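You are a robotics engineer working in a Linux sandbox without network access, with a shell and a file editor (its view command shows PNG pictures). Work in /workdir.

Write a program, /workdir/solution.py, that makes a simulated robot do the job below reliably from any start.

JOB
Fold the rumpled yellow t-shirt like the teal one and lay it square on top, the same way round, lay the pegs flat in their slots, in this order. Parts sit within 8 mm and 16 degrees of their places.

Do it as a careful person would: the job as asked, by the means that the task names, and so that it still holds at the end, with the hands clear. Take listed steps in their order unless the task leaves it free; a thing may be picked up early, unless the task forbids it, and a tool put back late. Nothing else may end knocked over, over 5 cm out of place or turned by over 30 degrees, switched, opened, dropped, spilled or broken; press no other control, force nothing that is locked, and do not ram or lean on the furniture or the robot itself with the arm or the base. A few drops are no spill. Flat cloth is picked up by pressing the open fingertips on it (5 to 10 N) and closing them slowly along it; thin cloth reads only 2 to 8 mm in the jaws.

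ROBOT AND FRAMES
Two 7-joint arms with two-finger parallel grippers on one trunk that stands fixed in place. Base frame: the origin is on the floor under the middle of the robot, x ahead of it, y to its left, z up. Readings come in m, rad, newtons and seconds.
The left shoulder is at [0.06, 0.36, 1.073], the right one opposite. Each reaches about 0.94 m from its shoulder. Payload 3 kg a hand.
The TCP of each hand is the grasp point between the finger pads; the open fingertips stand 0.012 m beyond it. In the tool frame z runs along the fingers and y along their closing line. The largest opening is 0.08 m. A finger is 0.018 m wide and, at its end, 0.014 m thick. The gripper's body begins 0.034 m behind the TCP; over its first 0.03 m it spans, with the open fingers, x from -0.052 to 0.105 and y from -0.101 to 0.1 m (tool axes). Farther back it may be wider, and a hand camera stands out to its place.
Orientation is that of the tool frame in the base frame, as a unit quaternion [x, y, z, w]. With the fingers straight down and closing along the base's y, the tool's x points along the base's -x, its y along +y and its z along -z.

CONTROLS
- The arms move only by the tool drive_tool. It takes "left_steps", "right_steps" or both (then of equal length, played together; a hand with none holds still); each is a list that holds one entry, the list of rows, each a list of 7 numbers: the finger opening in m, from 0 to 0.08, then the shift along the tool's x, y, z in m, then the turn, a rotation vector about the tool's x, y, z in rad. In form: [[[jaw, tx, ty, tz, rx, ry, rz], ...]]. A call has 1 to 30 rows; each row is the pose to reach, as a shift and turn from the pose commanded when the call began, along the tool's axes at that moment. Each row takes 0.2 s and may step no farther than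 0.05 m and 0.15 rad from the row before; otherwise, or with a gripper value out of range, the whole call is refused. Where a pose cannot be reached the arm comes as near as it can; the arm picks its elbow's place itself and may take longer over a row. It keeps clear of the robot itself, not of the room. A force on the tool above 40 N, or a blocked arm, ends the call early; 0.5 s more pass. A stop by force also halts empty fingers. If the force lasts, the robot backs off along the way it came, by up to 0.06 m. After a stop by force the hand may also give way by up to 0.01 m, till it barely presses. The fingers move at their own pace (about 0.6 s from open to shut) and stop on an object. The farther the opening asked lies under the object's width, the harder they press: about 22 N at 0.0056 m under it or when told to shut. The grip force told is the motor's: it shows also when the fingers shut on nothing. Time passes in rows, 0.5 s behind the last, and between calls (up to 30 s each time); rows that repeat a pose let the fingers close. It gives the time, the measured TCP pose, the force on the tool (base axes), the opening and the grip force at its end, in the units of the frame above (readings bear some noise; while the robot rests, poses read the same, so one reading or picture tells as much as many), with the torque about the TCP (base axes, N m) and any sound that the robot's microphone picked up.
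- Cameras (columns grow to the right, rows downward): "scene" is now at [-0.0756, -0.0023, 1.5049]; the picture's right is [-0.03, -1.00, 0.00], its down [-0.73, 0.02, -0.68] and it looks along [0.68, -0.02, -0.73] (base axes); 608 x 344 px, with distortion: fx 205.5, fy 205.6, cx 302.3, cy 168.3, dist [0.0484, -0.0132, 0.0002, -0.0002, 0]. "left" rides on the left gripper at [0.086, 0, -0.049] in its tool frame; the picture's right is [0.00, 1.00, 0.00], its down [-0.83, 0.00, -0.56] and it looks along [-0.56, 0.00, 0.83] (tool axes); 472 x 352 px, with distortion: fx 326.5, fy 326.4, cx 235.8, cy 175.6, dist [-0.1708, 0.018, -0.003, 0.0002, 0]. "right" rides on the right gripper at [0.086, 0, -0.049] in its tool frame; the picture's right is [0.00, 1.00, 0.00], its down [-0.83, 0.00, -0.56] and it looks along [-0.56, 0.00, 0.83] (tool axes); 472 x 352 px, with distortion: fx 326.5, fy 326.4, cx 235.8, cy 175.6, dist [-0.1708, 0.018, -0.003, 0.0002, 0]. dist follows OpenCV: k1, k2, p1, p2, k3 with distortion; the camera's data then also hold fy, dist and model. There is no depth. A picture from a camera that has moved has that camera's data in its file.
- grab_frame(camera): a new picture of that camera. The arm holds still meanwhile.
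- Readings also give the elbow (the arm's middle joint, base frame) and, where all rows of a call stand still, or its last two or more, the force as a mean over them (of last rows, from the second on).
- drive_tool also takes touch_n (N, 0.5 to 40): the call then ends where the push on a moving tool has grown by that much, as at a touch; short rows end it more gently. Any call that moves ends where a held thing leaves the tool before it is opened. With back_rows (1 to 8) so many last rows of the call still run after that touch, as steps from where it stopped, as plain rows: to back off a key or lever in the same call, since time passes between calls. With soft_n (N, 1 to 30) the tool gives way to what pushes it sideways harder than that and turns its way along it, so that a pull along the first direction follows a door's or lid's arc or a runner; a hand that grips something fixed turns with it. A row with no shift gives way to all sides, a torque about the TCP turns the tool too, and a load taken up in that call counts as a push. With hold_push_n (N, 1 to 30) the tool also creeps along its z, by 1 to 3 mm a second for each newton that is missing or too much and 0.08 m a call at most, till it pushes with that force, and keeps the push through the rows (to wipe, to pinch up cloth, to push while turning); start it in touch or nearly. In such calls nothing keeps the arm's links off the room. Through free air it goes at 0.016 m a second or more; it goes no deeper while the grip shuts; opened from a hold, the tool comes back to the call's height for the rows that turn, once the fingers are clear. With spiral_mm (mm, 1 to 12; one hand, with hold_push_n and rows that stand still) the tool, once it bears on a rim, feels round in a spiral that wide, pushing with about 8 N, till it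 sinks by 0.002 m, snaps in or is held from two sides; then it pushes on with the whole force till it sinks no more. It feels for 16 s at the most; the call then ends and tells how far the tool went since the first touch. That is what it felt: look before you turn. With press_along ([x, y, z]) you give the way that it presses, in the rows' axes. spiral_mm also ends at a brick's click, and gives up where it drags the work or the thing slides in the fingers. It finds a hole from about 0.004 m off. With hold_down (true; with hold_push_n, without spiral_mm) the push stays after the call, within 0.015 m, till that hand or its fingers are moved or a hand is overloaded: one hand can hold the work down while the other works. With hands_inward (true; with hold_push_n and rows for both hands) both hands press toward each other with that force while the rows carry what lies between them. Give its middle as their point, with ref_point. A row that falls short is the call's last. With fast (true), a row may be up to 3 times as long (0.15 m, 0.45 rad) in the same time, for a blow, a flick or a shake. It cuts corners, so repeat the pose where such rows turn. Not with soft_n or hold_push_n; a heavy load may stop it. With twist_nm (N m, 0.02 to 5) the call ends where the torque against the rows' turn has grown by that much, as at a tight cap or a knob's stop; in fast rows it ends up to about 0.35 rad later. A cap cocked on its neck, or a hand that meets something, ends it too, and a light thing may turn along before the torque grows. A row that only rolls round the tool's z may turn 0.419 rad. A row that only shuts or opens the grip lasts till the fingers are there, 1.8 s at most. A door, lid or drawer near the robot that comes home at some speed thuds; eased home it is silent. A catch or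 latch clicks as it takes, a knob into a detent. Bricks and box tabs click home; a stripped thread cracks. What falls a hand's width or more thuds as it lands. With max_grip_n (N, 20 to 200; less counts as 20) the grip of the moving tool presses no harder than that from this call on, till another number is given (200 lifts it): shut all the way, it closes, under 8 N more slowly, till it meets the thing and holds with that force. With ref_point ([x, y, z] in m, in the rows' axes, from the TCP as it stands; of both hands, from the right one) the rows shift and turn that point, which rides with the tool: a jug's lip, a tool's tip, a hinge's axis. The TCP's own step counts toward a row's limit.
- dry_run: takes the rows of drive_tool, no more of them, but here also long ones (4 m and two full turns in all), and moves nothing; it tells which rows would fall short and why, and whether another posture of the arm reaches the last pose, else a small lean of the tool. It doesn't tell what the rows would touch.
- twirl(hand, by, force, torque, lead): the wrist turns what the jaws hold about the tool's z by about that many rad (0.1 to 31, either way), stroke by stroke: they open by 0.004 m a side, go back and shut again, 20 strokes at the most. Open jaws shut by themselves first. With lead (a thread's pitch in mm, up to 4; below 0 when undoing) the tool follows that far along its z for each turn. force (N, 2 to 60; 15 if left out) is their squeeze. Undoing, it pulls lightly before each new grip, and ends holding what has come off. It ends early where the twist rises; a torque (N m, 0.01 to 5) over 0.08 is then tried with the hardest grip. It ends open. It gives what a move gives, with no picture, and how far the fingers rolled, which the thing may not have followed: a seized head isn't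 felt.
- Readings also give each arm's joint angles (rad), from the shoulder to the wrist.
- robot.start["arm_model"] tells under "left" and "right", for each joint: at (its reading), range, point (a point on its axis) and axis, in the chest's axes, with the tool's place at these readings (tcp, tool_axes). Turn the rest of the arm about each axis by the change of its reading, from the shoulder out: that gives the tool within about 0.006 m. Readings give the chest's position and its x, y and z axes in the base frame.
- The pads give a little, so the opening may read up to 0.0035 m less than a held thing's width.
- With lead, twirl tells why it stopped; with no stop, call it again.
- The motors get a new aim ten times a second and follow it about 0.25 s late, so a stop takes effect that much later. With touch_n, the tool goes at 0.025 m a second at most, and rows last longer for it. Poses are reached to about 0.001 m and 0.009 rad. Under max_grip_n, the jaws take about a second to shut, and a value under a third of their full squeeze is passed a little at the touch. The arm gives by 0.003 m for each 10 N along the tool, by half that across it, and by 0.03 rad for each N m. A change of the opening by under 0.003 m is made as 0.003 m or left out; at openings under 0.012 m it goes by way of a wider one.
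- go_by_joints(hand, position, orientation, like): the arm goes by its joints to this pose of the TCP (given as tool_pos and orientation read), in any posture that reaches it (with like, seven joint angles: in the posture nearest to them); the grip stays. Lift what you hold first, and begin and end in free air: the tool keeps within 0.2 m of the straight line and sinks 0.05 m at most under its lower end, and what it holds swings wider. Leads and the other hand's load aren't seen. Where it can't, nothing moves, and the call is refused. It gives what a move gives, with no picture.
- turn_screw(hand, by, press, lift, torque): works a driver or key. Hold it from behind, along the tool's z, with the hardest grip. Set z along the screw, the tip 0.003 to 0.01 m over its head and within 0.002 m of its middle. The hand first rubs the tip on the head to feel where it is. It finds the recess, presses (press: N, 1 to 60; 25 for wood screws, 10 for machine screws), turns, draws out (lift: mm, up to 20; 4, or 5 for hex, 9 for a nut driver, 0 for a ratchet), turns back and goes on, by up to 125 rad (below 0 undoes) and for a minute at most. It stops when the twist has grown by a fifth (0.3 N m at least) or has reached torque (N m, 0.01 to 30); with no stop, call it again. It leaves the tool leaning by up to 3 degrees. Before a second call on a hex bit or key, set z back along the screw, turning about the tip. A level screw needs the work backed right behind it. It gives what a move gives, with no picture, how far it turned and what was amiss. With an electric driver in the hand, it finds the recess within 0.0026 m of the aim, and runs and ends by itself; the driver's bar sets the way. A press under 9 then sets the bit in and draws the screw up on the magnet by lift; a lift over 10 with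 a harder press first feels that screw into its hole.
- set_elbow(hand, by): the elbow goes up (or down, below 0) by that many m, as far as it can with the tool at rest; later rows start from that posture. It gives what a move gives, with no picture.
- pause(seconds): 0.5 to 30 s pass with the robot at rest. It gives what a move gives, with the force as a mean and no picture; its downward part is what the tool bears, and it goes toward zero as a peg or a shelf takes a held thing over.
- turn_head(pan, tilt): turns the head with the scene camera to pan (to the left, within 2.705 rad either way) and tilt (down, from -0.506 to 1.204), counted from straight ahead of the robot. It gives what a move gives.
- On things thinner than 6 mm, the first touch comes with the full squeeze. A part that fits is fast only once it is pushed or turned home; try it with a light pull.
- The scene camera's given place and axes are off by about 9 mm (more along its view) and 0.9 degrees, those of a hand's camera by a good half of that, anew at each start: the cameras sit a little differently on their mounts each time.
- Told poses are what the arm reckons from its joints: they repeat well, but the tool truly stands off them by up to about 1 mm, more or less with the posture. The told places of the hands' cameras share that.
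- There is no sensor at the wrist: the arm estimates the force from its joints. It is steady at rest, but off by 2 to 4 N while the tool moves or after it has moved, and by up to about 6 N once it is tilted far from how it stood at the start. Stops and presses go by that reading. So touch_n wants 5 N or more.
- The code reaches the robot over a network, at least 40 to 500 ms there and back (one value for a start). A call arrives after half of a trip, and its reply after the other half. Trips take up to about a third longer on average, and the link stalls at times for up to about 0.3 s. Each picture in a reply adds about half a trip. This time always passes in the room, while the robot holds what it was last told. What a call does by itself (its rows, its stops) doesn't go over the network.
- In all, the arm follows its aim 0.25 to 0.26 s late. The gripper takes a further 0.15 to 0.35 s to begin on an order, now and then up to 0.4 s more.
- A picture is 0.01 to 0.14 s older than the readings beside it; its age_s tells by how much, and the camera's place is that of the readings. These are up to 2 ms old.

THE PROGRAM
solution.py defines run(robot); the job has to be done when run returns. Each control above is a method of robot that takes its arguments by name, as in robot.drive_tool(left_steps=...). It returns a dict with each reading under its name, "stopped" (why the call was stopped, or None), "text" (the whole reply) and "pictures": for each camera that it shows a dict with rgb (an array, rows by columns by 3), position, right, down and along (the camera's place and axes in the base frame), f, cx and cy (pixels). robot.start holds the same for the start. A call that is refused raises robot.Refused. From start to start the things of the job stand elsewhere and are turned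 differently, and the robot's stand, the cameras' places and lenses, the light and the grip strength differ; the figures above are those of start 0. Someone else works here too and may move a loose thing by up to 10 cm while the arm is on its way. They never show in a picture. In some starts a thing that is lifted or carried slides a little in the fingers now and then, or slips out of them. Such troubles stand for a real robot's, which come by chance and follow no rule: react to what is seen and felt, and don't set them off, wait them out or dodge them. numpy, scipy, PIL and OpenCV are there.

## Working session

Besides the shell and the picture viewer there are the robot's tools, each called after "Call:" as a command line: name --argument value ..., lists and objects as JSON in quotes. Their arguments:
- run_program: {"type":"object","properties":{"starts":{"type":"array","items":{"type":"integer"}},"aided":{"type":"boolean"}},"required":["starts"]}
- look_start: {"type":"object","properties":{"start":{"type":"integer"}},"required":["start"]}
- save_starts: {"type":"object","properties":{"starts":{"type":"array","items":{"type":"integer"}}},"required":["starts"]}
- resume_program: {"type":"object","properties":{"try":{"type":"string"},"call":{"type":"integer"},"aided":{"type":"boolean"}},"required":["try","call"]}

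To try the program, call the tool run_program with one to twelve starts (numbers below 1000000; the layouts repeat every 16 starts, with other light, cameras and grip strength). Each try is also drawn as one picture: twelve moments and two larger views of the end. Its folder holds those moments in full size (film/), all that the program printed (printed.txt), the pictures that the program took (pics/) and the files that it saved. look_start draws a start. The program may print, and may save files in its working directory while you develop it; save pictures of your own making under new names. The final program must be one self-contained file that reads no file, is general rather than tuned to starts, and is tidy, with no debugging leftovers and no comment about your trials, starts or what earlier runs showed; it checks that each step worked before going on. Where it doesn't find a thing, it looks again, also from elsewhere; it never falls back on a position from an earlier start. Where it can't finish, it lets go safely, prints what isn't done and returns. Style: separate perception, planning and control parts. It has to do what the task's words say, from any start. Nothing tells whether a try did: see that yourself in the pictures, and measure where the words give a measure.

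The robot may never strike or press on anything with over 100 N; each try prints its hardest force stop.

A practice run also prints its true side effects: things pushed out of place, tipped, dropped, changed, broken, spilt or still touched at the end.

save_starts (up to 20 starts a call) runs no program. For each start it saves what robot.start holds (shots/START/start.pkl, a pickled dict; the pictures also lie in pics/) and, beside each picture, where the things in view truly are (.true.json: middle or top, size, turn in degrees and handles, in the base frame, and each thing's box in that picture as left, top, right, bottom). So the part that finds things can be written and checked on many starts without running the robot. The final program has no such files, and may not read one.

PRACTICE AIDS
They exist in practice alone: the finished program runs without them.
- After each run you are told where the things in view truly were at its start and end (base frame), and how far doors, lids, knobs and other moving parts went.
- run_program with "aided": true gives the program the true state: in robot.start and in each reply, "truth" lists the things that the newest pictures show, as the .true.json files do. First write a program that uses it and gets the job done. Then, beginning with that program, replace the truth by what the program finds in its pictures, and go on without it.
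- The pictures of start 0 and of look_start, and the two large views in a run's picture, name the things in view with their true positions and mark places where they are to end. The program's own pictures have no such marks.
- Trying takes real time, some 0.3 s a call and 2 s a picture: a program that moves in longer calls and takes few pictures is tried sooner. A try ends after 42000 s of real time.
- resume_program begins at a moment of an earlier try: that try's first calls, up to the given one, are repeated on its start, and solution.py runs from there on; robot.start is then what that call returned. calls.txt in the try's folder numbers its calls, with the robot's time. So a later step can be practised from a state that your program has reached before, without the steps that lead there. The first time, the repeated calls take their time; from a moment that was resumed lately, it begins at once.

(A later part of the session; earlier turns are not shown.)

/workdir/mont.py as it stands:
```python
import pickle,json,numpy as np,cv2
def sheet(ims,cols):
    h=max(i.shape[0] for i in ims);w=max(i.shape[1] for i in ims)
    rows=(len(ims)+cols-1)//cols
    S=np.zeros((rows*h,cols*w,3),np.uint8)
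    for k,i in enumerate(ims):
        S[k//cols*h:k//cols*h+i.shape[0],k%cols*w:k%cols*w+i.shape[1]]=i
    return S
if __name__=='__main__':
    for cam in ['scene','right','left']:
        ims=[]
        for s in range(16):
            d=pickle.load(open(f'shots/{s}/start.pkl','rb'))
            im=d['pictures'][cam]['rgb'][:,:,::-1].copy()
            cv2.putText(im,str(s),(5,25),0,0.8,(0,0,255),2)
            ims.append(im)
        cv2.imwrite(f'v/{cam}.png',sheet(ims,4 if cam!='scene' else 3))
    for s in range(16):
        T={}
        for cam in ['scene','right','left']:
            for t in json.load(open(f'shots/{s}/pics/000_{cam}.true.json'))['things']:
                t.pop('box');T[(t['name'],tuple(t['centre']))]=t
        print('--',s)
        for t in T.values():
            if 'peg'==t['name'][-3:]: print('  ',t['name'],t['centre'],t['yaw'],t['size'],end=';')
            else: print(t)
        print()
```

```bash
cd /workdir; cat src/5_job.py
```

```text
# ----------------------------------------------------------------------- job

def calibrate(arms):
    """Find how the left camera really sits on its hand."""
    arms.follow([REST])
    holder = arms.search("left", MAT_VIEWS, "the peg holder", find_holder)
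    for back in (0.15, 0.12):
        mat_xy = holder.at(-back)
        mount = find_mount([arms.picture("left", pose) for pose in calibration_views(mat_xy)], mat_xy)
        if mount is not None:
            arms.mounts["left"] = mount
            return


def take_cloth(arms, tries, what):
    """Pinch with both hands; one that misses goes on to the next try of grips, opening and push."""
    missed = HANDS
    for grips, opening, push in tries:
        missed = arms.pinch({hand: grips[hand] for hand in missed}, opening, push)
        if not missed:
            return
    raise Trouble(f"cannot pinch {what}")


def spread_shirt(arms):
    """Lay the shirt out face up, by its sleeves; returns its hem."""
    sleeves = arms.search("left", HEAP_VIEWS, "the sleeves", find_sleeves)
    grips = sleeve_grips(sleeves)
    arms.jaws.update(left=0.035, right=0.035)
    arms.follow([{hand: grip.shifted(-0.05, 0.02 * SIDES[hand], 0.16) for hand, grip in grips.items()}])
    if not all(corner_is_there(arms.look(hand), sleeves[hand]) for hand in HANDS):
        raise Trouble("the sleeves are not where they were")
    take_cloth(arms, [(grips, 0.035, 7), (grips, 0.04, 10)], "the sleeves")
    arms.carry(spreading_path(grips))
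    arms.grip(left=0.04, right=0.04)
    arms.jaws["left"] = WIDE
    arms.follow([{hand: arms.pose(hand).shifted(-0.04, 0, 0.12) for hand in HANDS},
                 {"left": OPEN_VIEWS[0], "right": pose_at((0.60, -0.38), 1.0)}])
    return arms.search("left", OPEN_VIEWS, "the shirt lying open", find_hem)


def halve_shirt(arms, hem):
    """Fold the open shirt in half, with its collar to the right."""
    take_cloth(arms, [(halving_grips(hem), 0.04, 8), (halving_grips(hem, 0.004), 0.045, 10),
                      (halving_grips(hem, 0.012), 0.055, 10)], "the shirt's sides")
    lift, lay = halving_paths(hem)
    arms.carry(lift)
    arms.carry(lay, 0.03)
    arms.grip(left=0.03, right=0.03)
    arms.follow([{hand: arms.pose(hand).shifted(0, 0.015, 0.08) for hand in HANDS}])
    arms.jaws.update(left=WIDE, right=WIDE)
    arms.move("right", Pose(np.array([0.50, 0.0, 0.88]), arms.pose("right").axes),
              pose_at((0.55, -0.2), 1.0, 0, -15), REST["right"])
    return arms.search("left", HALF_VIEWS, "the shirt folded in half", find_half_fold)


def fold_in_half(arms):
    for attempt in range(3):
        try:
            hem = find_hem(arms.look("left", OPEN_VIEWS[0])) if attempt else None
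            return halve_shirt(arms, hem or spread_shirt(arms))
        except Trouble:
            if attempt == 2:
                raise
            arms.let_go()


def look_for_board(arms, guess):
    return arms.search("right", board_views(guess), "the pile", find_board, guess)


def push_board(arms, board, target):
    """One push; it ends early where the board resists."""
    come, push = pushing_paths(board, target)
    try:
        arms.move("right", *come)
        with suppress(Trouble):
            arms.move("right", *push, step=0.016, touch_n=20)
        arms.move("right", *leaving_path(arms.pose("right")))
    except Trouble:
        arms.let_go()


def slide_board(arms, board, goal):
    """Push the board by its edge, with the pile on it, looking after each push."""
    side = np.sign(goal.xy[1] - board.xy[1])
    for _ in range(6):
        if distance(board.xy, goal.xy) < 0.025 and abs(wrap(board.yaw - goal.yaw)) < 14:
            return
        target = next_board_spot(board, goal, side)
        push_board(arms, board, target)
        board = look_for_board(arms, target)
    raise Trouble("the pile's board does not come to its place")


def take_by_hold_line(arms):
    """Pinch the halved shirt through both halves; returns it as it lay."""
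    for opening, push in ((0.07, 7), (0.075, 10), (0.08, 10)):
        fold = arms.search("left", HALF_VIEWS, "the shirt folded in half", find_half_fold)
        arms.move("left", pose_at((0.70, 0.16), 0.95, -20))
        arms.follow([{"left": pose_at((0.74, 0.16), 0.92, -50), "right": pose_at((0.70, -0.12), 0.95, 45)}])
        if not arms.pinch(holding_grips(fold), opening, push, BOTH_HALVES):
            return fold
        arms.grip(left=opening, right=opening)
        arms.follow([holding_grips(fold, 0.1)])
        arms.move("right", pose_at((0.70, -0.2), 0.98, 45), REST["right"])
    raise Trouble("cannot pinch both halves of the shirt")


def lay_on_pile(arms):
    """Fold the sides of the halved shirt under while laying it on the teal one."""
    arms.move("right", pose_at((0.60, -0.48), 1.0))
    teal = arms.search("left", PILE_VIEWS, "the teal shirt", find_teal, WORK_SPOT.xy)
    fold = take_by_hold_line(arms)
    carry, out, back = piling_paths(fold, teal.spot)
    arms.carry(carry)
    arms.carry(out, 0.035)
    arms.carry(back, 0.03)
    arms.grip(left=0.025, right=0.025)
    arms.follow([{"left": arms.pose("left").withdrawn(0.06), "right": arms.pose("right").shifted(0, 0.01, 0.06)}])
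    arms.jaws.update(left=WIDE, right=WIDE)
    arms.move("left", pose_at((0.54, 0.10), 1.0))
    arms.move("right", pose_at((0.70, -0.25), 1.0, 100), pose_at((0.60, -0.48), 1.0, 45))
    if not lies_square(arms.search("left", PILE_VIEWS, "the folded shirt", find_folded_yellow, teal.spot.xy), teal):
        raise Trouble("the folded shirt does not lie square on the teal one")


def fold_shirt(arms):
    fold_in_half(arms)
    home = look_for_board(arms, Spot(np.array([0.75, -0.47]), 0.0))
    try:
        slide_board(arms, home, WORK_SPOT)
        lay_on_pile(arms)
    except Trouble:
        arms.let_go()
        raise
    finally:
        arms.move("left", REST["left"])
        slide_board(arms, look_for_board(arms, WORK_SPOT), home)
        arms.move("right", REST["right"])


def take_peg(arms, peg, survey, lean):
    """Pick up a peg, aiming anew from just above it."""
    arms.jaws["left"] = 0.06
    view = arms.look("left", peg_pose(peg.spot, peg.floor, lean).raised(0.06))
    spot = next((other.spot for other in find_pegs(view, peg.spot.xy, 0.09, survey.holder)
                 if is_single(other) and distance(other.spot.xy, peg.spot.xy) < 0.01), None)
    if spot is None:
        raise Trouble("a peg is not where it was")
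    grasp = peg_pose(Spot(spot.at(free_grasp(peg, survey)), spot.yaw), peg.floor, lean)
    arms.jaws["left"] = SLOT_OPENING if peg.floor == SLOT_Z else PEG_OPENING
    arms.move("left", grasp.raised(0.06), grasp.raised(0.04), grasp.raised(0.022))
    if not arms.feel("left", grasp):
        raise Trouble("the fingers met something beside a peg")
    arms.grip(left=0.0)
    if not PEG_HELD < arms.opening("left") < 0.023:
        raise Trouble("a peg was missed")
    arms.move("left", grasp.raised(0.035))
    if arms.opening("left") < PEG_HELD:
        raise Trouble("a peg slipped")


def seat_peg(arms, holder, number, lean):
    """Lay the held peg in a slot and let go; where it does not go in, it stays held and False is returned."""
    slot = slot_spots(holder)[number]
    above = peg_pose(slot, HOLDER_Z + 0.005, lean)
    arms.move("left", peg_pose(Spot(slot.at(-0.09), slot.yaw), HOLDER_Z + 0.021, lean), above.raised(0.016))
    if not arms.feel("left", above):
        return False
    view = arms.look("left")
    tips = Spot(arms.pose("left").withdrawn(-TIP_LENGTH).place[:2], slot.yaw)
    peg, holder = find_held_peg(view, tips, HOLDER_Z + 0.005), find_holder(view, holder)
    if peg is None or holder is None:
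        return False
    over, *dip = seating_path(slot_spots(holder)[number], tips.local(peg), lean)
    arms.move("left", over)
    if not arms.feel("left", *dip):
        return False
    arms.grip(left=SLOT_OPENING - 0.002)
    arms.move("left", dip[-1].raised(0.02))
    return True


def lies_flat(arms, holder, number):
    """Whether the peg in this slot lies on its floor, told from two sides."""
    slot = slot_spots(holder)[number]
    seat = peg_pose(slot, SLOT_Z, peg_lean(holder))
    views = [arms.look("left", seat.shifted(0, aside, 0.06)) for aside in (0.035, -0.035)]
    return abs(spring_height(views, holder, slot)) < 0.002


def move_peg(arms, peg, survey):
    """Bring a peg to the first empty slot; one that lies askew on the holder goes on the mat first."""
    lean = peg_lean(survey.holder)
    take_peg(arms, peg, survey, lean)
    if peg.floor < SLOT_Z and survey.empty and seat_peg(arms, survey.holder, survey.empty[0], lean):
        return
    if arms.opening("left") < PEG_HELD:
        raise Trouble("a peg slipped")
    spare = peg_pose(spare_spot(peg, survey), MAT_Z + 0.001, lean)
    arms.move("left", arms.pose("left").raised(0.025), spare.raised(0.04), spare.raised(0.025))
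    arms.feel("left", spare)
    arms.grip(left=PEG_OPENING)
    arms.move("left", spare.raised(0.05))


def nudge_peg(arms, survey):
    start, end = nudging_path(survey)
    arms.jaws["left"] = 0.0
    arms.move("left", start.raised(0.08), start.raised(0.022))
    if arms.feel("left", start):
        arms.move("left", end, step=0.008, touch_n=12)
    arms.move("left", arms.pose("left").raised(0.05))


def lay_pegs(arms):
    """Survey and move a peg until all lie flat; what fails twice gives way to the next thing to try."""
    flat, failures = set(), 0
    for _ in range(5 * SLOTS):
        arms.jaws["left"] = WIDE
        survey = arms.search("left", MAT_VIEWS, "the pegs and their holder", survey_pegs)
        try:
            flat = {number for number in survey.seated if number in flat or lies_flat(arms, survey.holder, number)}
            if len(flat) == SLOTS:
                return arms.move("left", REST["left"])
            pegs = [peg for number, peg in survey.seated.items() if number not in flat]
            pegs += [peg for peg in survey.loose if free_grasp(peg, survey) is not None]
            choice = failures // 2 % (len(pegs) + bool(survey.loose))
            if choice < len(pegs):
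                move_peg(arms, pegs[choice], survey)
            else:
                nudge_peg(arms, survey)
            failures = 0
        except Trouble:
            failures += 1
            arms.grip(left=min(arms.opening("left") + 0.008, WIDE))
            arms.move("left", arms.pose("left").raised(0.05))
    raise Trouble("not all pegs lie in their slots")


def run(robot):
    arms = Arms(robot)
    for name, step in (("checking the camera", calibrate), ("folding the shirt", fold_shirt),
                       ("laying the pegs in their slots", lay_pegs)):
        try:
            step(arms)
        except (Trouble, robot.Refused) as trouble:
            print(f"Not done: {name}: {trouble}.")
            arms.let_go()
```

```bash
cd /workdir; cat spy.py; cat sl.sh; ls runs/029_start88; grep -n -i -E "peg|flat|spring|Trouble|EXC|survey" runs/029_start88/log.txt | cut -c1-220 | head -100
```

```text
"""dev: robot proxy that logs each call"""
import sys,os,re,time,traceback,numpy as np
from scipy.spatial.transform import Rotation as Rot
def start_no(): return int(re.search(r'start(\d+)',os.getcwd()).group(1))
def r3(v): return '['+' '.join('%.3f'%x for x in v)+']'
class Spy:
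    def __init__(s,robot):
        s.r=robot;s.Refused=robot.Refused;s.start=dict(robot.start);s.truth={};s.seen=[];s.n=0
        sys.stdout=open('log.txt','w',buffering=1)
        if 'left_opening' not in s.start: s.start.update(robot.pause(seconds=0.5))
    def where(s):
        return [f.name for f in traceback.extract_stack() if f.filename.endswith(('job.py','solution.py')) and f.name not in('play','follow','move','look','picture','<listcomp>','<genexpr>','run','work')][-2:]
    def show(s,rep,hands,extra):
        s.n+=1
        print(f"{s.n} t{rep['time_s']:.0f}",'>'.join(s.where()),extra,(rep['stopped'] or '')[:80],*[f"|{h[0]} {r3(rep[h+'_tool_pos'])} o{rep[h+'_opening']:.4f} f{rep[h+'_wrist_force'][2]:.0f} e{rep[h+'_elbow'][1]:.2f}" for h in hands])
        s.maxe=max(getattr(s,'maxe',0),rep['left_elbow'][1])
        odd=[l[:200] for l in rep['text'].split('\n') if l and not l.startswith(('left_','right_','time_s','chest','head','left joints','right joints','truth','Done','done','stopped in','stops so'))]
        if odd: print('   !',odd)
    def drive_tool(s,**kw):
        rep=s.r.drive_tool(**kw);hands=[h for h in('left','right') if h+'_steps' in kw]
        s.show(rep,hands,f"{len(kw[hands[0]+'_steps'][0])}r");return rep
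    def go_by_joints(s,**kw):
        rep=s.r.go_by_joints(**kw);s.show(rep,[kw['hand']],'joints');return rep
    def pause(s,**kw): s.n+=1;return s.r.pause(**kw)
    def grab_frame(s,camera):
        rep=s.r.grab_frame(camera=camera);s.n+=1;s.seen=rep.get('truth') or []
        for t in s.seen: s.truth[t['name'].split(' t-')[0].replace('folded ','').split()[-1]]=t
        print(s.n,'pic',camera);return rep
def trace(mod,name,fn):
    f=getattr(mod,name)
    def g(*a,**k):
        out=f(*a,**k)
        try: print('  =',name,fn(out,*a))
        except Exception as e: print('  =',name,'?',repr(e))
        return out
    setattr(mod,name,g)
def sp(s): return None if s is None else r3(s.xy)+' %.1f'%s.yaw
def tr(t): return r3(t['centre'][:2])+' %.0f'%(t['yaw']+90)
def instrument(job,R):
    T=R.truth;import numpy as np
    trace(job,'find_mount',lambda m,*a:None if m is None else r3(m))
    trace(job,'find_sleeves',lambda s,*a:s and [sp(x) for x in s.values()])
    trace(job,'corner_is_there',lambda s,*a:s)
    trace(job,'find_hem',lambda s,*a:(sp(s),T and T['yellow']['own_corners'][:2]))
    trace(job,'find_half_fold',lambda s,*a:(s and (sp(s.edge),'%.3f'%s.length),T and [T['yellow'].get(k) for k in('own_corners','neck','top_z')]))
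    trace(job,'find_board',lambda s,*a:(sp(s),T and tr(T['board'])))
    trace(job,'find_teal',lambda s,*a:(s and (sp(s.spot),0),T and tr(T['teal'])))
    trace(job,'find_folded_yellow',lambda s,*a:(s and (sp(s.spot),0),T and T['yellow']))
    def pegs(c): 
        P=[t for t in R.seen if t['name']=='red peg'];t=min(P,key=lambda t:np.linalg.norm(t['centre'][:2]-c));return r3(t['centre']),t['yaw'],t.get('tilt')
    trace(job,'find_held_peg',lambda s,v,g,z:(None if s is None else r3(g.local(s)*1000),T and (r3(g.local(np.array(min([t for t in R.seen if t['name']=='red peg'],key=lambda t:np.linalg.norm(t['centre'][:2]-g.xy))['centre'][:2]))*1000),pegs(g.xy))))
    trace(job,'find_holder',lambda s,*a:(sp(s),T and tr(T['holder'])))
    trace(job,'survey_pegs',lambda s,*a:s and ([int(k) for k in s.empty],[int(k) for k in s.seated],[sp(p.spot)+r3(p.size) for p in s.loose]))
    trace(job,'spring_height',lambda s,v,h,sl:('%.1f'%(s*1000),T and pegs(sl.xy)))
    T0=job.Trouble.__init__
    def init(self,*a): print('  TROUBLE',*a);T0(self,*a)
    job.Trouble.__init__=init
#!/bin/bash
# short log of the shirt part
sed '/lay_pegs/,$d' runs/$1/log.txt | grep -v "^[0-9]* pic\|find_holder" | sed 's/stopped in row [0-9]* (\(left\|right\) hand): the force on the tool/STOP/; s/fold_shirt>//; s/fold_in_half>//; s/lay_on_pile>//' | cut -c1-${2:-150}
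calls.txt
film
film.png
log.txt
pics
printed.txt
solution.py
47:39 t79 lay_pegs>search 3r  |l [0.680 0.270 1.019] o0.0799 f-1 e0.36
50:  = survey_pegs ([0, 1, 2, 3, 4], [], ['[0.746 0.362] -6.5[0.069 0.017]', '[0.644 0.336] -10.5[0.072 0.019]', '[0.747 0.295] 2.4[0.069 0.021]', '[0.643 0.255] -13.6[0.072 0.021]', '[0.746 0.229] 6.5[0.070 0.018]'])
51:41 t82 move_peg>take_peg 7r  |l [0.744 0.362 0.828] o0.0598 f-0 e0.39
53:43 t84 move_peg>take_peg 3r  |l [0.745 0.361 0.789] o0.0320 f-1 e0.39
54:44 t85 take_peg>feel 5r  |l [0.745 0.361 0.768] o0.0320 f0 e0.39
55:45 t86 take_peg>grip 1r  |l [0.745 0.361 0.768] o0.0156 f0 e0.39
56:46 t87 move_peg>take_peg 1r  |l [0.744 0.362 0.802] o0.0156 f-2 e0.39
57:47 t89 move_peg>seat_peg 3r  |l [0.861 0.365 0.802] o0.0156 f-1 e0.38
58:48 t92 seat_peg>feel 4r  |l [0.861 0.363 0.788] o0.0156 f-1 e0.38
59:49 t93 move_peg>seat_peg 3r  |l [0.861 0.363 0.788] o0.0156 f-1 e0.38
61:  = find_held_peg ('[0.251 0.164]', ('[-1.234 -0.557]', ('[0.862 0.362 0.774]', 0.0, 0)))
63:51 t94 move_peg>seat_peg 2r  |l [0.863 0.362 0.791] o0.0156 f-1 e0.38
64:52 t96 seat_peg>feel 6r  |l [0.860 0.363 0.777] o0.0156 f-1 e0.38
65:53 t98 seat_peg>grip 1r  |l [0.860 0.363 0.777] o0.0224 f-0 e0.38
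66:54 t99 move_peg>seat_peg 1r  |l [0.860 0.363 0.796] o0.0224 f-2 e0.38
67:55 t101 lay_pegs>search 9r  |l [0.680 0.269 1.021] o0.0799 f1 e0.35
70:  = survey_pegs ([1, 2, 3, 4], [0], ['[0.644 0.336] -10.9[0.072 0.019]', '[0.747 0.295] 2.9[0.069 0.020]', '[0.643 0.255] -13.7[0.071 0.021]', '[0.746 0.229] 6.7[0.070 0.018]'])
71:57 t104 lay_pegs>lies_flat 9r  |l [0.859 0.399 0.835] o0.0799 f-2 e0.39
73:59 t106 lay_pegs>lies_flat 4r  |l [0.860 0.328 0.836] o0.0799 f-1 e0.36
77:  = spring_height ('0.1', ('[0.861 0.363 0.762]', 0.0, 0))
78:61 t109 move_peg>take_peg 7r  |l [0.641 0.337 0.827] o0.0598 f-2 e0.39
80:63 t111 move_peg>take_peg 3r  |l [0.642 0.336 0.789] o0.0320 f0 e0.38
81:64 t112 take_peg>feel 5r  |l [0.642 0.336 0.767] o0.0320 f0 e0.39
82:65 t114 take_peg>grip 1r  |l [0.642 0.336 0.767] o0.0160 f0 e0.39
83:66 t115 move_peg>take_peg 1r  |l [0.641 0.336 0.802] o0.0160 f-2 e0.39
84:67 t116 move_peg>seat_peg 5r  |l [0.861 0.330 0.804] o0.0156 f-1 e0.36
85:68 t118 seat_peg>feel 4r  |l [0.861 0.330 0.787] o0.0156 f1 e0.36
86:69 t119 move_peg>seat_peg 3r  |l [0.861 0.330 0.787] o0.0156 f1 e0.36
88:  = find_held_peg ('[-0.967 0.388]', ('[-1.983 -0.601]', ('[0.861 0.329 0.774]', -180.0, 0)))
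90:71 t121 move_peg>seat_peg 2r  |l [0.864 0.329 0.790] o0.0156 f-1 e0.36
91:72 t123 seat_peg>feel 6r  |l [0.861 0.329 0.777] o0.0156 f-1 e0.36
92:73 t124 seat_peg>grip 1r  |l [0.861 0.330 0.777] o0.0228 f-0 e0.36
93:74 t125 move_peg>seat_peg 1r  |l [0.861 0.328 0.797] o0.0228 f-1 e0.36
94:75 t128 lay_pegs>search 9r  |l [0.681 0.270 1.021] o0.0799 f-1 e0.35
97:  = survey_pegs ([2, 3, 4], [0], ['[0.865 0.330] 0.6[0.062 0.016]', '[0.747 0.295] 2.4[0.068 0.021]', '[0.643 0.255] -13.8[0.071 0.021]', '[0.746 0.229] 6.3[0.068 0.019]'])
98:77 t131 move_peg>take_peg 7r  |l [0.745 0.295 0.827] o0.0598 f-1 e0.36
100:79 t132 move_peg>take_peg 3r  |l [0.744 0.295 0.789] o0.0320 f-1 e0.35
101:80 t134 take_peg>feel 5r  |l [0.745 0.295 0.767] o0.0320 f-0 e0.35
102:81 t135 take_peg>grip 1r  |l [0.744 0.295 0.767] o0.0156 f-1 e0.35
103:82 t136 move_peg>take_peg 1r  |l [0.745 0.294 0.802] o0.0156 f-2 e0.35
104:83 t138 move_peg>seat_peg 3r  |l [0.860 0.295 0.805] o0.0156 f-1 e0.35
105:84 t139 seat_peg>feel 4r  |l [0.861 0.295 0.787] o0.0156 f-1 e0.35
106:85 t140 move_peg>seat_peg 3r  |l [0.861 0.296 0.787] o0.0156 f-1 e0.35
108:  = find_held_peg ('[-1.526 0.139]', ('[-0.827 0.098]', ('[0.862 0.296 0.773]', -180.0, 0)))
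110:87 t142 move_peg>seat_peg 2r  |l [0.864 0.294 0.790] o0.0156 f-2 e0.35
111:88 t144 seat_peg>feel 6r  |l [0.861 0.294 0.777] o0.0156 f-0 e0.35
112:89 t146 seat_peg>grip 1r  |l [0.861 0.295 0.777] o0.0228 f0 e0.35
113:90 t147 move_peg>seat_peg 1r  |l [0.861 0.295 0.798] o0.0228 f-1 e0.35
114:91 t149 lay_pegs>search 9r  |l [0.680 0.271 1.019] o0.0799 f-0 e0.35
117:  = survey_pegs ([3, 4], [0], ['[0.866 0.333] 4.0[0.060 0.017]', '[0.867 0.295] 0.1[0.060 0.019]', '[0.643 0.255] -14.0[0.072 0.021]', '[0.746 0.229] 6.5[0.068 0.019]'])
118:93 t152 move_peg>take_peg 7r  |l [0.641 0.256 0.828] o0.0598 f0 e0.35
120:95 t154 move_peg>take_peg 3r  |l [0.642 0.256 0.789] o0.0320 f0 e0.35
121:96 t156 take_peg>feel 5r  |l [0.641 0.256 0.767] o0.0320 f-0 e0.35
122:97 t157 take_peg>grip 1r  |l [0.641 0.255 0.768] o0.0156 f0 e0.35
123:98 t158 move_peg>take_peg 1r  |l [0.641 0.256 0.802] o0.0156 f-0 e0.35
124:99 t160 move_peg>seat_peg 5r  |l [0.862 0.260 0.804] o0.0156 f-1 e0.33
125:100 t161 seat_peg>feel 4r  |l [0.861 0.261 0.788] o0.0156 f-0 e0.33
126:101 t162 move_peg>seat_peg 3r  |l [0.861 0.261 0.788] o0.0156 f-0 e0.33
128:  = find_held_peg ('[1.003 0.503]', ('[-0.227 -0.054]', ('[0.863 0.261 0.774]', 0.0, 1)))
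130:103 t164 move_peg>seat_peg 2r  |l [0.862 0.261 0.791] o0.0156 f-2 e0.33
131:104 t166 seat_peg>feel 6r  |l [0.858 0.260 0.776] o0.0156 f0 e0.33
132:105 t167 seat_peg>grip 1r  |l [0.858 0.261 0.776] o0.0224 f0 e0.33
133:106 t168 move_peg>seat_peg 1r  |l [0.859 0.260 0.798] o0.0224 f-0 e0.33
134:107 t171 lay_pegs>search 9r  |l [0.680 0.268 1.019] o0.0799 f-1 e0.35
137:  = survey_pegs ([4], [0], ['[0.866 0.333] 2.8[0.060 0.017]', '[0.866 0.295] -0.0[0.061 0.018]', '[0.862 0.261] -0.3[0.061 0.019]', '[0.746 0.229] 6.5[0.070 0.019]'])
138:109 t174 move_peg>take_peg 7r  |l [0.744 0.229 0.827] o0.0598 f-0 e0.32
140:111 t175 move_peg>take_peg 3r  |l [0.745 0.229 0.789] o0.0320 f-0 e0.32
141:112 t177 take_peg>feel 5r  |l [0.745 0.228 0.767] o0.0320 f0 e0.32
142:113 t178 take_peg>grip 1r  |l [0.745 0.229 0.767] o0.0156 f0 e0.32
143:114 t180 move_peg>take_peg 1r  |l [0.745 0.229 0.803] o0.0156 f-0 e0.32
144:115 t181 move_peg>seat_peg 3r  |l [0.860 0.227 0.803] o0.0156 f-1 e0.32
145:116 t182 seat_peg>feel 4r  |l [0.860 0.227 0.787] o0.0156 f-1 e0.32
146:117 t184 move_peg>seat_peg 3r  |l [0.860 0.227 0.787] o0.0156 f-1 e0.32
148:  = find_held_peg ('[0.498 0.607]', ('[-0.503 -0.173]', ('[0.862 0.227 0.774]', 0.0, 0)))
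150:119 t185 move_peg>seat_peg 2r  |l [0.860 0.227 0.790] o0.0156 f-1 e0.32
151:120 t187 seat_peg>feel 6r  |l [0.858 0.226 0.776] o0.0156 f1 e0.32
152:121 t189 seat_peg>grip 1r  |l [0.858 0.226 0.776] o0.0228 f1 e0.32
153:122 t190 move_peg>seat_peg 1r  |l [0.858 0.226 0.796] o0.0228 f-1 e0.32
154:123 t192 lay_pegs>search 9r  |l [0.679 0.269 1.020] o0.0799 f0 e0.35
157:  = survey_pegs ([], [0], ['[0.865 0.333] 2.2[0.060 0.016]', '[0.865 0.295] -0.4[0.061 0.018]', '[0.861 0.262] -1.5[0.062 0.019]', '[0.861 0.225] 0.5[0.062 0.017]'])
158:125 t195 lay_pegs>nudge_peg 8r  |l [0.864 0.383 0.809] o0.0000 f-1 e0.38
159:126 t197 nudge_peg>feel 5r  |l [0.864 0.383 0.785] o0.0000 f-1 e0.38
160:127 t200 lay_pegs>nudge_peg 7r  |l [0.863 0.327 0.787] o0.0000 f-2 e0.36
161:128 t201 lay_pegs>nudge_peg 2r  |l [0.864 0.328 0.836] o0.0000 f-1 e0.36
162:129 t203 lay_pegs>search 8r  |l [0.680 0.269 1.021] o0.0799 f-0 e0.35
165:  = survey_pegs ([], [0], ['[0.866 0.332] 2.2[0.060 0.017]', '[0.865 0.295] -0.6[0.061 0.018]', '[0.862 0.262] -1.4[0.061 0.019]', '[0.861 0.225] 1.2[0.062 0.017]'])
166:131 t206 lay_pegs>nudge_peg 8r  |l [0.864 0.382 0.808] o0.0000 f-1 e0.38
167:132 t208 nudge_peg>feel 5r  |l [0.864 0.382 0.786] o0.0000 f0 e0.38
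168:133 t211 lay_pegs>nudge_peg 7r  |l [0.864 0.328 0.786] o0.0000 f-0 e0.36
169:134 t212 lay_pegs>nudge_peg 2r  |l [0.863 0.328 0.836] o0.0000 f-1 e0.36
170:135 t214 lay_pegs>search 8r  |l [0.681 0.270 1.020] o0.0799 f0 e0.35
173:  = survey_pegs ([], [0], ['[0.865 0.333] 2.7[0.060 0.017]', '[0.865 0.295] -0.7[0.061 0.018]', '[0.861 0.262] -1.2[0.061 0.019]', '[0.861 0.226] 0.1[0.062 0.017]'])
174:137 t218 lay_pegs>nudge_peg 8r  |l [0.864 0.383 0.809] o0.0000 f-1 e0.38
175:138 t219 nudge_peg>feel 5r  |l [0.864 0.383 0.786] o0.0000 f1 e0.38
176:139 t222 lay_pegs>nudge_peg 7r  |l [0.863 0.327 0.787] o0.0000 f0 e0.36
177:140 t223 lay_pegs>nudge_peg 2r  |l [0.863 0.328 0.836] o0.0000 f-1 e0.36
178:141 t226 lay_pegs>search 8r  |l [0.680 0.269 1.020] o0.0799 f1 e0.35
181:  = survey_pegs ([], [0], ['[0.865 0.333] 2.3[0.060 0.017]', '[0.865 0.295] -1.0[0.061 0.018]', '[0.862 0.262] -1.0[0.061 0.019]', '[0.861 0.225] 0.2[0.062 0.017]'])
182:143 t229 lay_pegs>nudge_peg 8r  |l [0.864 0.384 0.809] o0.0000 f-0 e0.38
183:144 t231 nudge_peg>feel 5r  |l [0.864 0.382 0.786] o0.0000 f-0 e0.38
```

```bash
cd /workdir; cat tp_common.py
```

```text
import sys,glob,json,re,time,cv2,numpy as np
sys.path.insert(0,'/workdir')
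from job import *
from mont import sheet
def pic(f):
    f=f.replace('.png','');p=json.load(open(f+'.json'));p['rgb']=cv2.imread(f+'.png')[:,:,::-1].copy();return p
def pics(run,s,cam): return [f for f in sorted(glob.glob(f'/workdir/runs/{run:03d}_start{s}/pics/*_{cam}.png')) if '/000_' not in f]
def truth(s):
    out={}
    for f in glob.glob(f'/workdir/shots/{s%16}/pics/*.true.json'):
        for t in json.load(open(f))['things']: out[(t['name'],tuple(t['centre']))]=t
    return list(out.values())
def show(chart,marks=(),lines=(),scale=1):
    im=np.clip(chart.rgb,0,255).astype(np.uint8)[:,:,::-1].copy()
    im=cv2.resize(im,None,fx=scale,fy=scale,interpolation=cv2.INTER_CUBIC)
    px=lambda p:tuple(int(round(v)) for v in ((np.array(p)-chart.corner)/chart.grain+.5)[::-1]*scale-.5)
    for l in lines:
        for p in l: cv2.circle(im,px(p),0,(255,0,0))
    for m in marks: cv2.drawMarker(im,px(m),(0,0,255),0,9)
    return im[::-1,::-1].copy()
np.set_printoptions(precision=4,suppress=True,linewidth=200)
```

```bash
cd /workdir; for s in 90 83 87 82 86; do echo == $s; grep -E "survey_pegs|TROUBLE|spring_height" runs/029_start$s/log.txt | cut -c1-200 | uniq | head -16; done
```

```text
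== 90
  TROUBLE the sleeves are not where they were
  = survey_pegs ([0, 1, 2, 3, 4], [], ['[0.750 0.346] -11.5[0.070 0.017]', '[0.646 0.331] -16.6[0.073 0.020]', '[0.745 0.281] -2.8[0.068 0.021]', '[0.638 0.251] -19.2[0.070 0.021]', '[0.738 0.214] 0.8
  TROUBLE a peg is not where it was
  = survey_pegs ([0, 1, 2, 3, 4], [], ['[0.721 0.339] -13.3[0.071 0.019]', '[0.646 0.331] -16.7[0.073 0.020]', '[0.745 0.280] -3.1[0.068 0.021]', '[0.638 0.250] -18.3[0.070 0.021]', '[0.738 0.214] 1.0
  = survey_pegs ([1, 2, 3, 4], [], ['[0.867 0.338] -8.5[0.062 0.015]', '[0.646 0.331] -16.7[0.073 0.020]', '[0.745 0.281] -2.4[0.068 0.021]', '[0.638 0.251] -17.9[0.070 0.020]', '[0.737 0.214] 1.2[0.0
  = survey_pegs ([2, 3, 4], [0, 1], ['[0.744 0.280] -2.7[0.069 0.021]', '[0.638 0.250] -19.0[0.071 0.021]', '[0.737 0.214] 0.9[0.068 0.018]'])
  = spring_height ('-0.5', ('[0.866 0.339 0.762]', -5.0, 0))
  = spring_height ('-0.7', ('[0.863 0.305 0.762]', 175.0, 0))
  = survey_pegs ([3, 4], [0], ['[0.867 0.308] -0.3[0.061 0.017]', '[0.863 0.269] -5.5[0.060 0.018]', '[0.638 0.251] -18.5[0.070 0.020]', '[0.738 0.214] 1.3[0.069 0.018]'])
  = survey_pegs ([4], [0], ['[0.867 0.308] -0.1[0.061 0.017]', '[0.863 0.269] -5.3[0.059 0.018]', '[0.856 0.234] -4.9[0.060 0.019]', '[0.737 0.214] 1.6[0.068 0.018]'])
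  = survey_pegs ([], [0], ['[0.866 0.306] -1.2[0.061 0.017]', '[0.862 0.269] -5.1[0.061 0.019]', '[0.855 0.235] -6.6[0.060 0.019]', '[0.852 0.200] -5.4[0.062 0.018]'])
  = survey_pegs ([], [0], ['[0.867 0.307] -1.1[0.061 0.017]', '[0.863 0.268] -6.9[0.060 0.018]', '[0.856 0.236] -6.6[0.061 0.019]', '[0.852 0.199] -4.9[0.062 0.018]'])
  = survey_pegs ([], [0], ['[0.866 0.307] -0.5[0.060 0.017]', '[0.862 0.269] -6.3[0.060 0.018]', '[0.856 0.236] -7.0[0.061 0.019]', '[0.852 0.199] -4.5[0.062 0.017]'])
  = survey_pegs ([], [0], ['[0.867 0.306] -1.2[0.061 0.017]', '[0.862 0.268] -6.5[0.060 0.018]', '[0.856 0.236] -6.7[0.060 0.019]', '[0.852 0.199] -5.3[0.062 0.017]'])
  = survey_pegs ([], [0], ['[0.866 0.307] -0.3[0.062 0.017]', '[0.862 0.269] -6.6[0.060 0.018]', '[0.856 0.235] -6.4[0.061 0.019]', '[0.852 0.200] -5.1[0.062 0.018]'])
  = survey_pegs ([], [0, 4], ['[0.867 0.306] -1.0[0.060 0.017]', '[0.862 0.269] -5.7[0.059 0.019]', '[0.856 0.235] -6.7[0.061 0.020]'])
== 83
  TROUBLE cannot see the shirt folded in half
  = survey_pegs ([0, 1, 2, 3, 4], [], ['[0.746 0.363] -6.2[0.071 0.018]', '[0.643 0.337] -10.8[0.073 0.019]', '[0.747 0.297] 3.6[0.069 0.020]', '[0.642 0.256] -14.0[0.072 0.022]', '[0.746 0.230] 6.3[0
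  = survey_pegs ([1, 2, 3, 4], [0], ['[0.643 0.337] -10.7[0.073 0.019]', '[0.747 0.296] 3.2[0.069 0.020]', '[0.642 0.256] -13.9[0.072 0.021]', '[0.746 0.230] 6.3[0.071 0.019]', '[0.687 0.104] 70.1[0.0
  = spring_height ('-0.3', ('[0.861 0.364 0.762]', 0.0, 0))
  = survey_pegs ([2, 3, 4], [1, 0], ['[0.747 0.296] 3.4[0.068 0.021]', '[0.642 0.256] -13.8[0.072 0.022]', '[0.746 0.230] 6.6[0.071 0.019]', '[0.687 0.104] 69.0[0.022 0.011]'])
  = spring_height ('-0.6', ('[0.861 0.328 0.762]', 179.0, 0))
  = survey_pegs ([3, 4], [0, 2, 1], ['[0.642 0.256] -14.0[0.072 0.022]', '[0.746 0.230] 6.4[0.071 0.019]', '[0.687 0.104] 69.7[0.022 0.011]'])
  = spring_height ('-0.1', ('[0.862 0.294 0.762]', 180.0, 0))
  = survey_pegs ([4], [1, 0], ['[0.865 0.301] 6.6[0.061 0.020]', '[0.862 0.263] 1.2[0.062 0.020]', '[0.746 0.230] 6.4[0.071 0.020]', '[0.687 0.105] 69.2[0.022 0.011]'])
  = survey_pegs ([], [0, 1, 4, 3], ['[0.865 0.301] 6.4[0.062 0.020]', '[0.687 0.105] 69.2[0.022 0.011]'])
  = spring_height ('-0.1', ('[0.860 0.226 0.762]', 1.0, 0))
  = spring_height ('-0.4', ('[0.860 0.261 0.762]', 2.0, 0))
  = survey_pegs ([], [0, 1, 4, 3], ['[0.864 0.301] 6.8[0.062 0.020]', '[0.687 0.104] 69.6[0.022 0.011]'])
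  = survey_pegs ([], [0, 1, 4], ['[0.864 0.301] 6.7[0.062 0.020]', '[0.861 0.263] 0.5[0.062 0.020]', '[0.687 0.104] 69.2[0.022 0.011]'])
  = survey_pegs ([], [0, 1, 4, 3, 2], ['[0.687 0.104] 69.5[0.022 0.011]'])
  = spring_height ('-0.2', ('[0.860 0.261 0.762]', 2.0, 0))
== 87
  = survey_pegs ([0, 1, 2, 3, 4], [], ['[0.747 0.361] -5.8[0.070 0.018]', '[0.644 0.335] -10.8[0.072 0.019]', '[0.748 0.295] 3.2[0.069 0.020]', '[0.643 0.254] -13.5[0.072 0.021]', '[0.747 0.228] 6.7[0
  = survey_pegs ([1, 2, 3, 4], [0], ['[0.644 0.335] -10.9[0.072 0.019]', '[0.747 0.295] 3.3[0.068 0.020]', '[0.643 0.254] -12.8[0.071 0.022]', '[0.746 0.229] 6.4[0.071 0.020]'])
  = spring_height ('-0.2', ('[0.862 0.364 0.762]', -1.0, 0))
  = survey_pegs ([2, 3, 4], [1, 0], ['[0.747 0.294] 3.2[0.070 0.020]', '[0.643 0.254] -13.3[0.071 0.021]', '[0.746 0.228] 6.4[0.070 0.019]'])
  = spring_height ('-0.4', ('[0.862 0.328 0.762]', 180.0, 0))
  = survey_pegs ([3, 4], [0, 2, 1], ['[0.643 0.254] -13.0[0.071 0.021]', '[0.747 0.228] 6.2[0.070 0.019]'])
  = spring_height ('-0.3', ('[0.860 0.295 0.762]', -180.0, 0))
  = survey_pegs ([4], [0, 3], ['[0.864 0.333] 6.4[0.062 0.018]', '[0.865 0.295] 0.4[0.061 0.019]', '[0.746 0.228] 6.1[0.071 0.019]'])
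  = spring_height ('-0.3', ('[0.860 0.261 0.762]', 1.0, 0))
  = survey_pegs ([4], [0, 2, 1], ['[0.862 0.260] -0.0[0.061 0.020]', '[0.641 0.293] 0.1[0.072 0.020]'])
  = spring_height ('-0.3', ('[0.860 0.295 0.762]', -180.0, 0))
  = spring_height ('-0.6', ('[0.860 0.333 0.762]', -173.0, 0))
  = survey_pegs ([], [0, 2, 4, 1, 3], [])
  = spring_height ('-0.2', ('[0.860 0.227 0.762]', 0.0, 0))
  = spring_height ('-0.2', ('[0.860 0.263 0.762]', 0.0, 0))
== 82
  TROUBLE the sleeves are not where they were
  = survey_pegs ([0, 1, 2, 3, 4], [], ['[0.745 0.361] -6.2[0.071 0.018]', '[0.642 0.335] -11.0[0.072 0.019]', '[0.746 0.294] 3.8[0.069 0.020]', '[0.642 0.254] -14.1[0.071 0.021]', '[0.745 0.227] 6.5[0
  = survey_pegs ([1, 2, 3, 4], [0], ['[0.642 0.335] -10.9[0.072 0.019]', '[0.746 0.294] 3.5[0.069 0.021]', '[0.641 0.254] -14.0[0.072 0.021]', '[0.745 0.228] 6.2[0.070 0.019]'])
  = spring_height ('-0.2', ('[0.863 0.364 0.762]', -1.0, 0))
  = survey_pegs ([2, 3, 4], [0, 1], ['[0.747 0.294] 3.7[0.068 0.020]', '[0.641 0.254] -13.9[0.071 0.021]', '[0.745 0.228] 6.6[0.071 0.019]'])
  = spring_height ('-0.3', ('[0.862 0.330 0.762]', -179.0, 0))
  = survey_pegs ([3, 4], [0, 2, 1], ['[0.642 0.255] -14.2[0.072 0.021]', '[0.746 0.228] 6.2[0.071 0.019]'])
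  = spring_height ('-0.3', ('[0.862 0.296 0.762]', -180.0, 0))
  = survey_pegs ([4], [0, 2, 3, 1], ['[0.745 0.228] 6.1[0.070 0.019]'])
  = spring_height ('-0.3', ('[0.863 0.260 0.762]', -1.0, 0))
  = survey_pegs ([], [0, 4, 2, 3], ['[0.866 0.332] 5.0[0.062 0.017]'])
  = spring_height ('2.7', ('[0.866 0.227 0.765]', 0.0, 5))
  = survey_pegs ([4], [0, 2, 3, 1], ['[0.635 0.332] 2.4[0.072 0.019]'])
  = spring_height ('-0.2', ('[0.863 0.333 0.762]', -174.0, 0))
  = survey_pegs ([], [0, 2, 4, 3, 1], [])
  = spring_height ('-0.6', ('[0.862 0.225 0.762]', 0.0, 0))
== 86
  = survey_pegs ([0, 1, 2, 3, 4], [], ['[0.745 0.335] -7.7[0.071 0.018]', '[0.642 0.311] -12.8[0.073 0.019]', '[0.744 0.268] 1.6[0.070 0.021]', '[0.639 0.232] -6.9[0.072 0.015]', '[0.742 0.201] 5.2[0.
  = survey_pegs ([1, 2, 3, 4], [0], ['[0.642 0.311] -12.6[0.073 0.019]', '[0.744 0.268] 1.2[0.071 0.021]', '[0.638 0.231] -15.3[0.071 0.020]', '[0.741 0.202] 4.8[0.071 0.019]', '[0.685 0.094] 53.1[0.0
  = spring_height ('0.0', ('[0.862 0.332 0.762]', 0.0, 0))
  TROUBLE a peg was missed
  = survey_pegs ([1, 2, 3, 4], [0], ['[0.698 0.298] -13.2[0.072 0.020]', '[0.744 0.268] 0.6[0.071 0.021]', '[0.639 0.231] -14.9[0.072 0.020]', '[0.742 0.201] 4.9[0.071 0.019]', '[0.686 0.093] 52.0[0.0
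  = survey_pegs ([2, 3, 4], [1, 0], ['[0.744 0.268] 1.8[0.070 0.020]', '[0.639 0.232] -16.4[0.071 0.020]', '[0.741 0.202] 4.8[0.071 0.019]'])
  = spring_height ('-0.3', ('[0.860 0.298 0.762]', 178.0, 0))
  = survey_pegs ([3, 4], [1, 0, 2], ['[0.639 0.231] -15.6[0.072 0.020]', '[0.742 0.202] 4.5[0.071 0.019]', '[0.685 0.094] 53.9[0.021 0.009]'])
  = spring_height ('-0.2', ('[0.860 0.263 0.762]', 177.0, 0))
  = survey_pegs ([4], [1, 0, 3, 2], ['[0.742 0.202] 4.7[0.071 0.019]', '[0.686 0.094] 52.5[0.021 0.008]'])
  = spring_height ('-0.2', ('[0.858 0.231 0.762]', 0.0, 0))
  = survey_pegs ([], [4, 0, 2, 3], ['[0.862 0.300] -3.4[0.062 0.017]', '[0.686 0.094] 53.2[0.022 0.009]'])
  = spring_height ('-0.3', ('[0.856 0.197 0.762]', -1.0, 0))
  = survey_pegs ([], [1, 4, 0, 3, 2], ['[0.686 0.093] 53.7[0.021 0.009]'])
  = spring_height ('-0.2', ('[0.859 0.299 0.762]', 177.0, 0))
```

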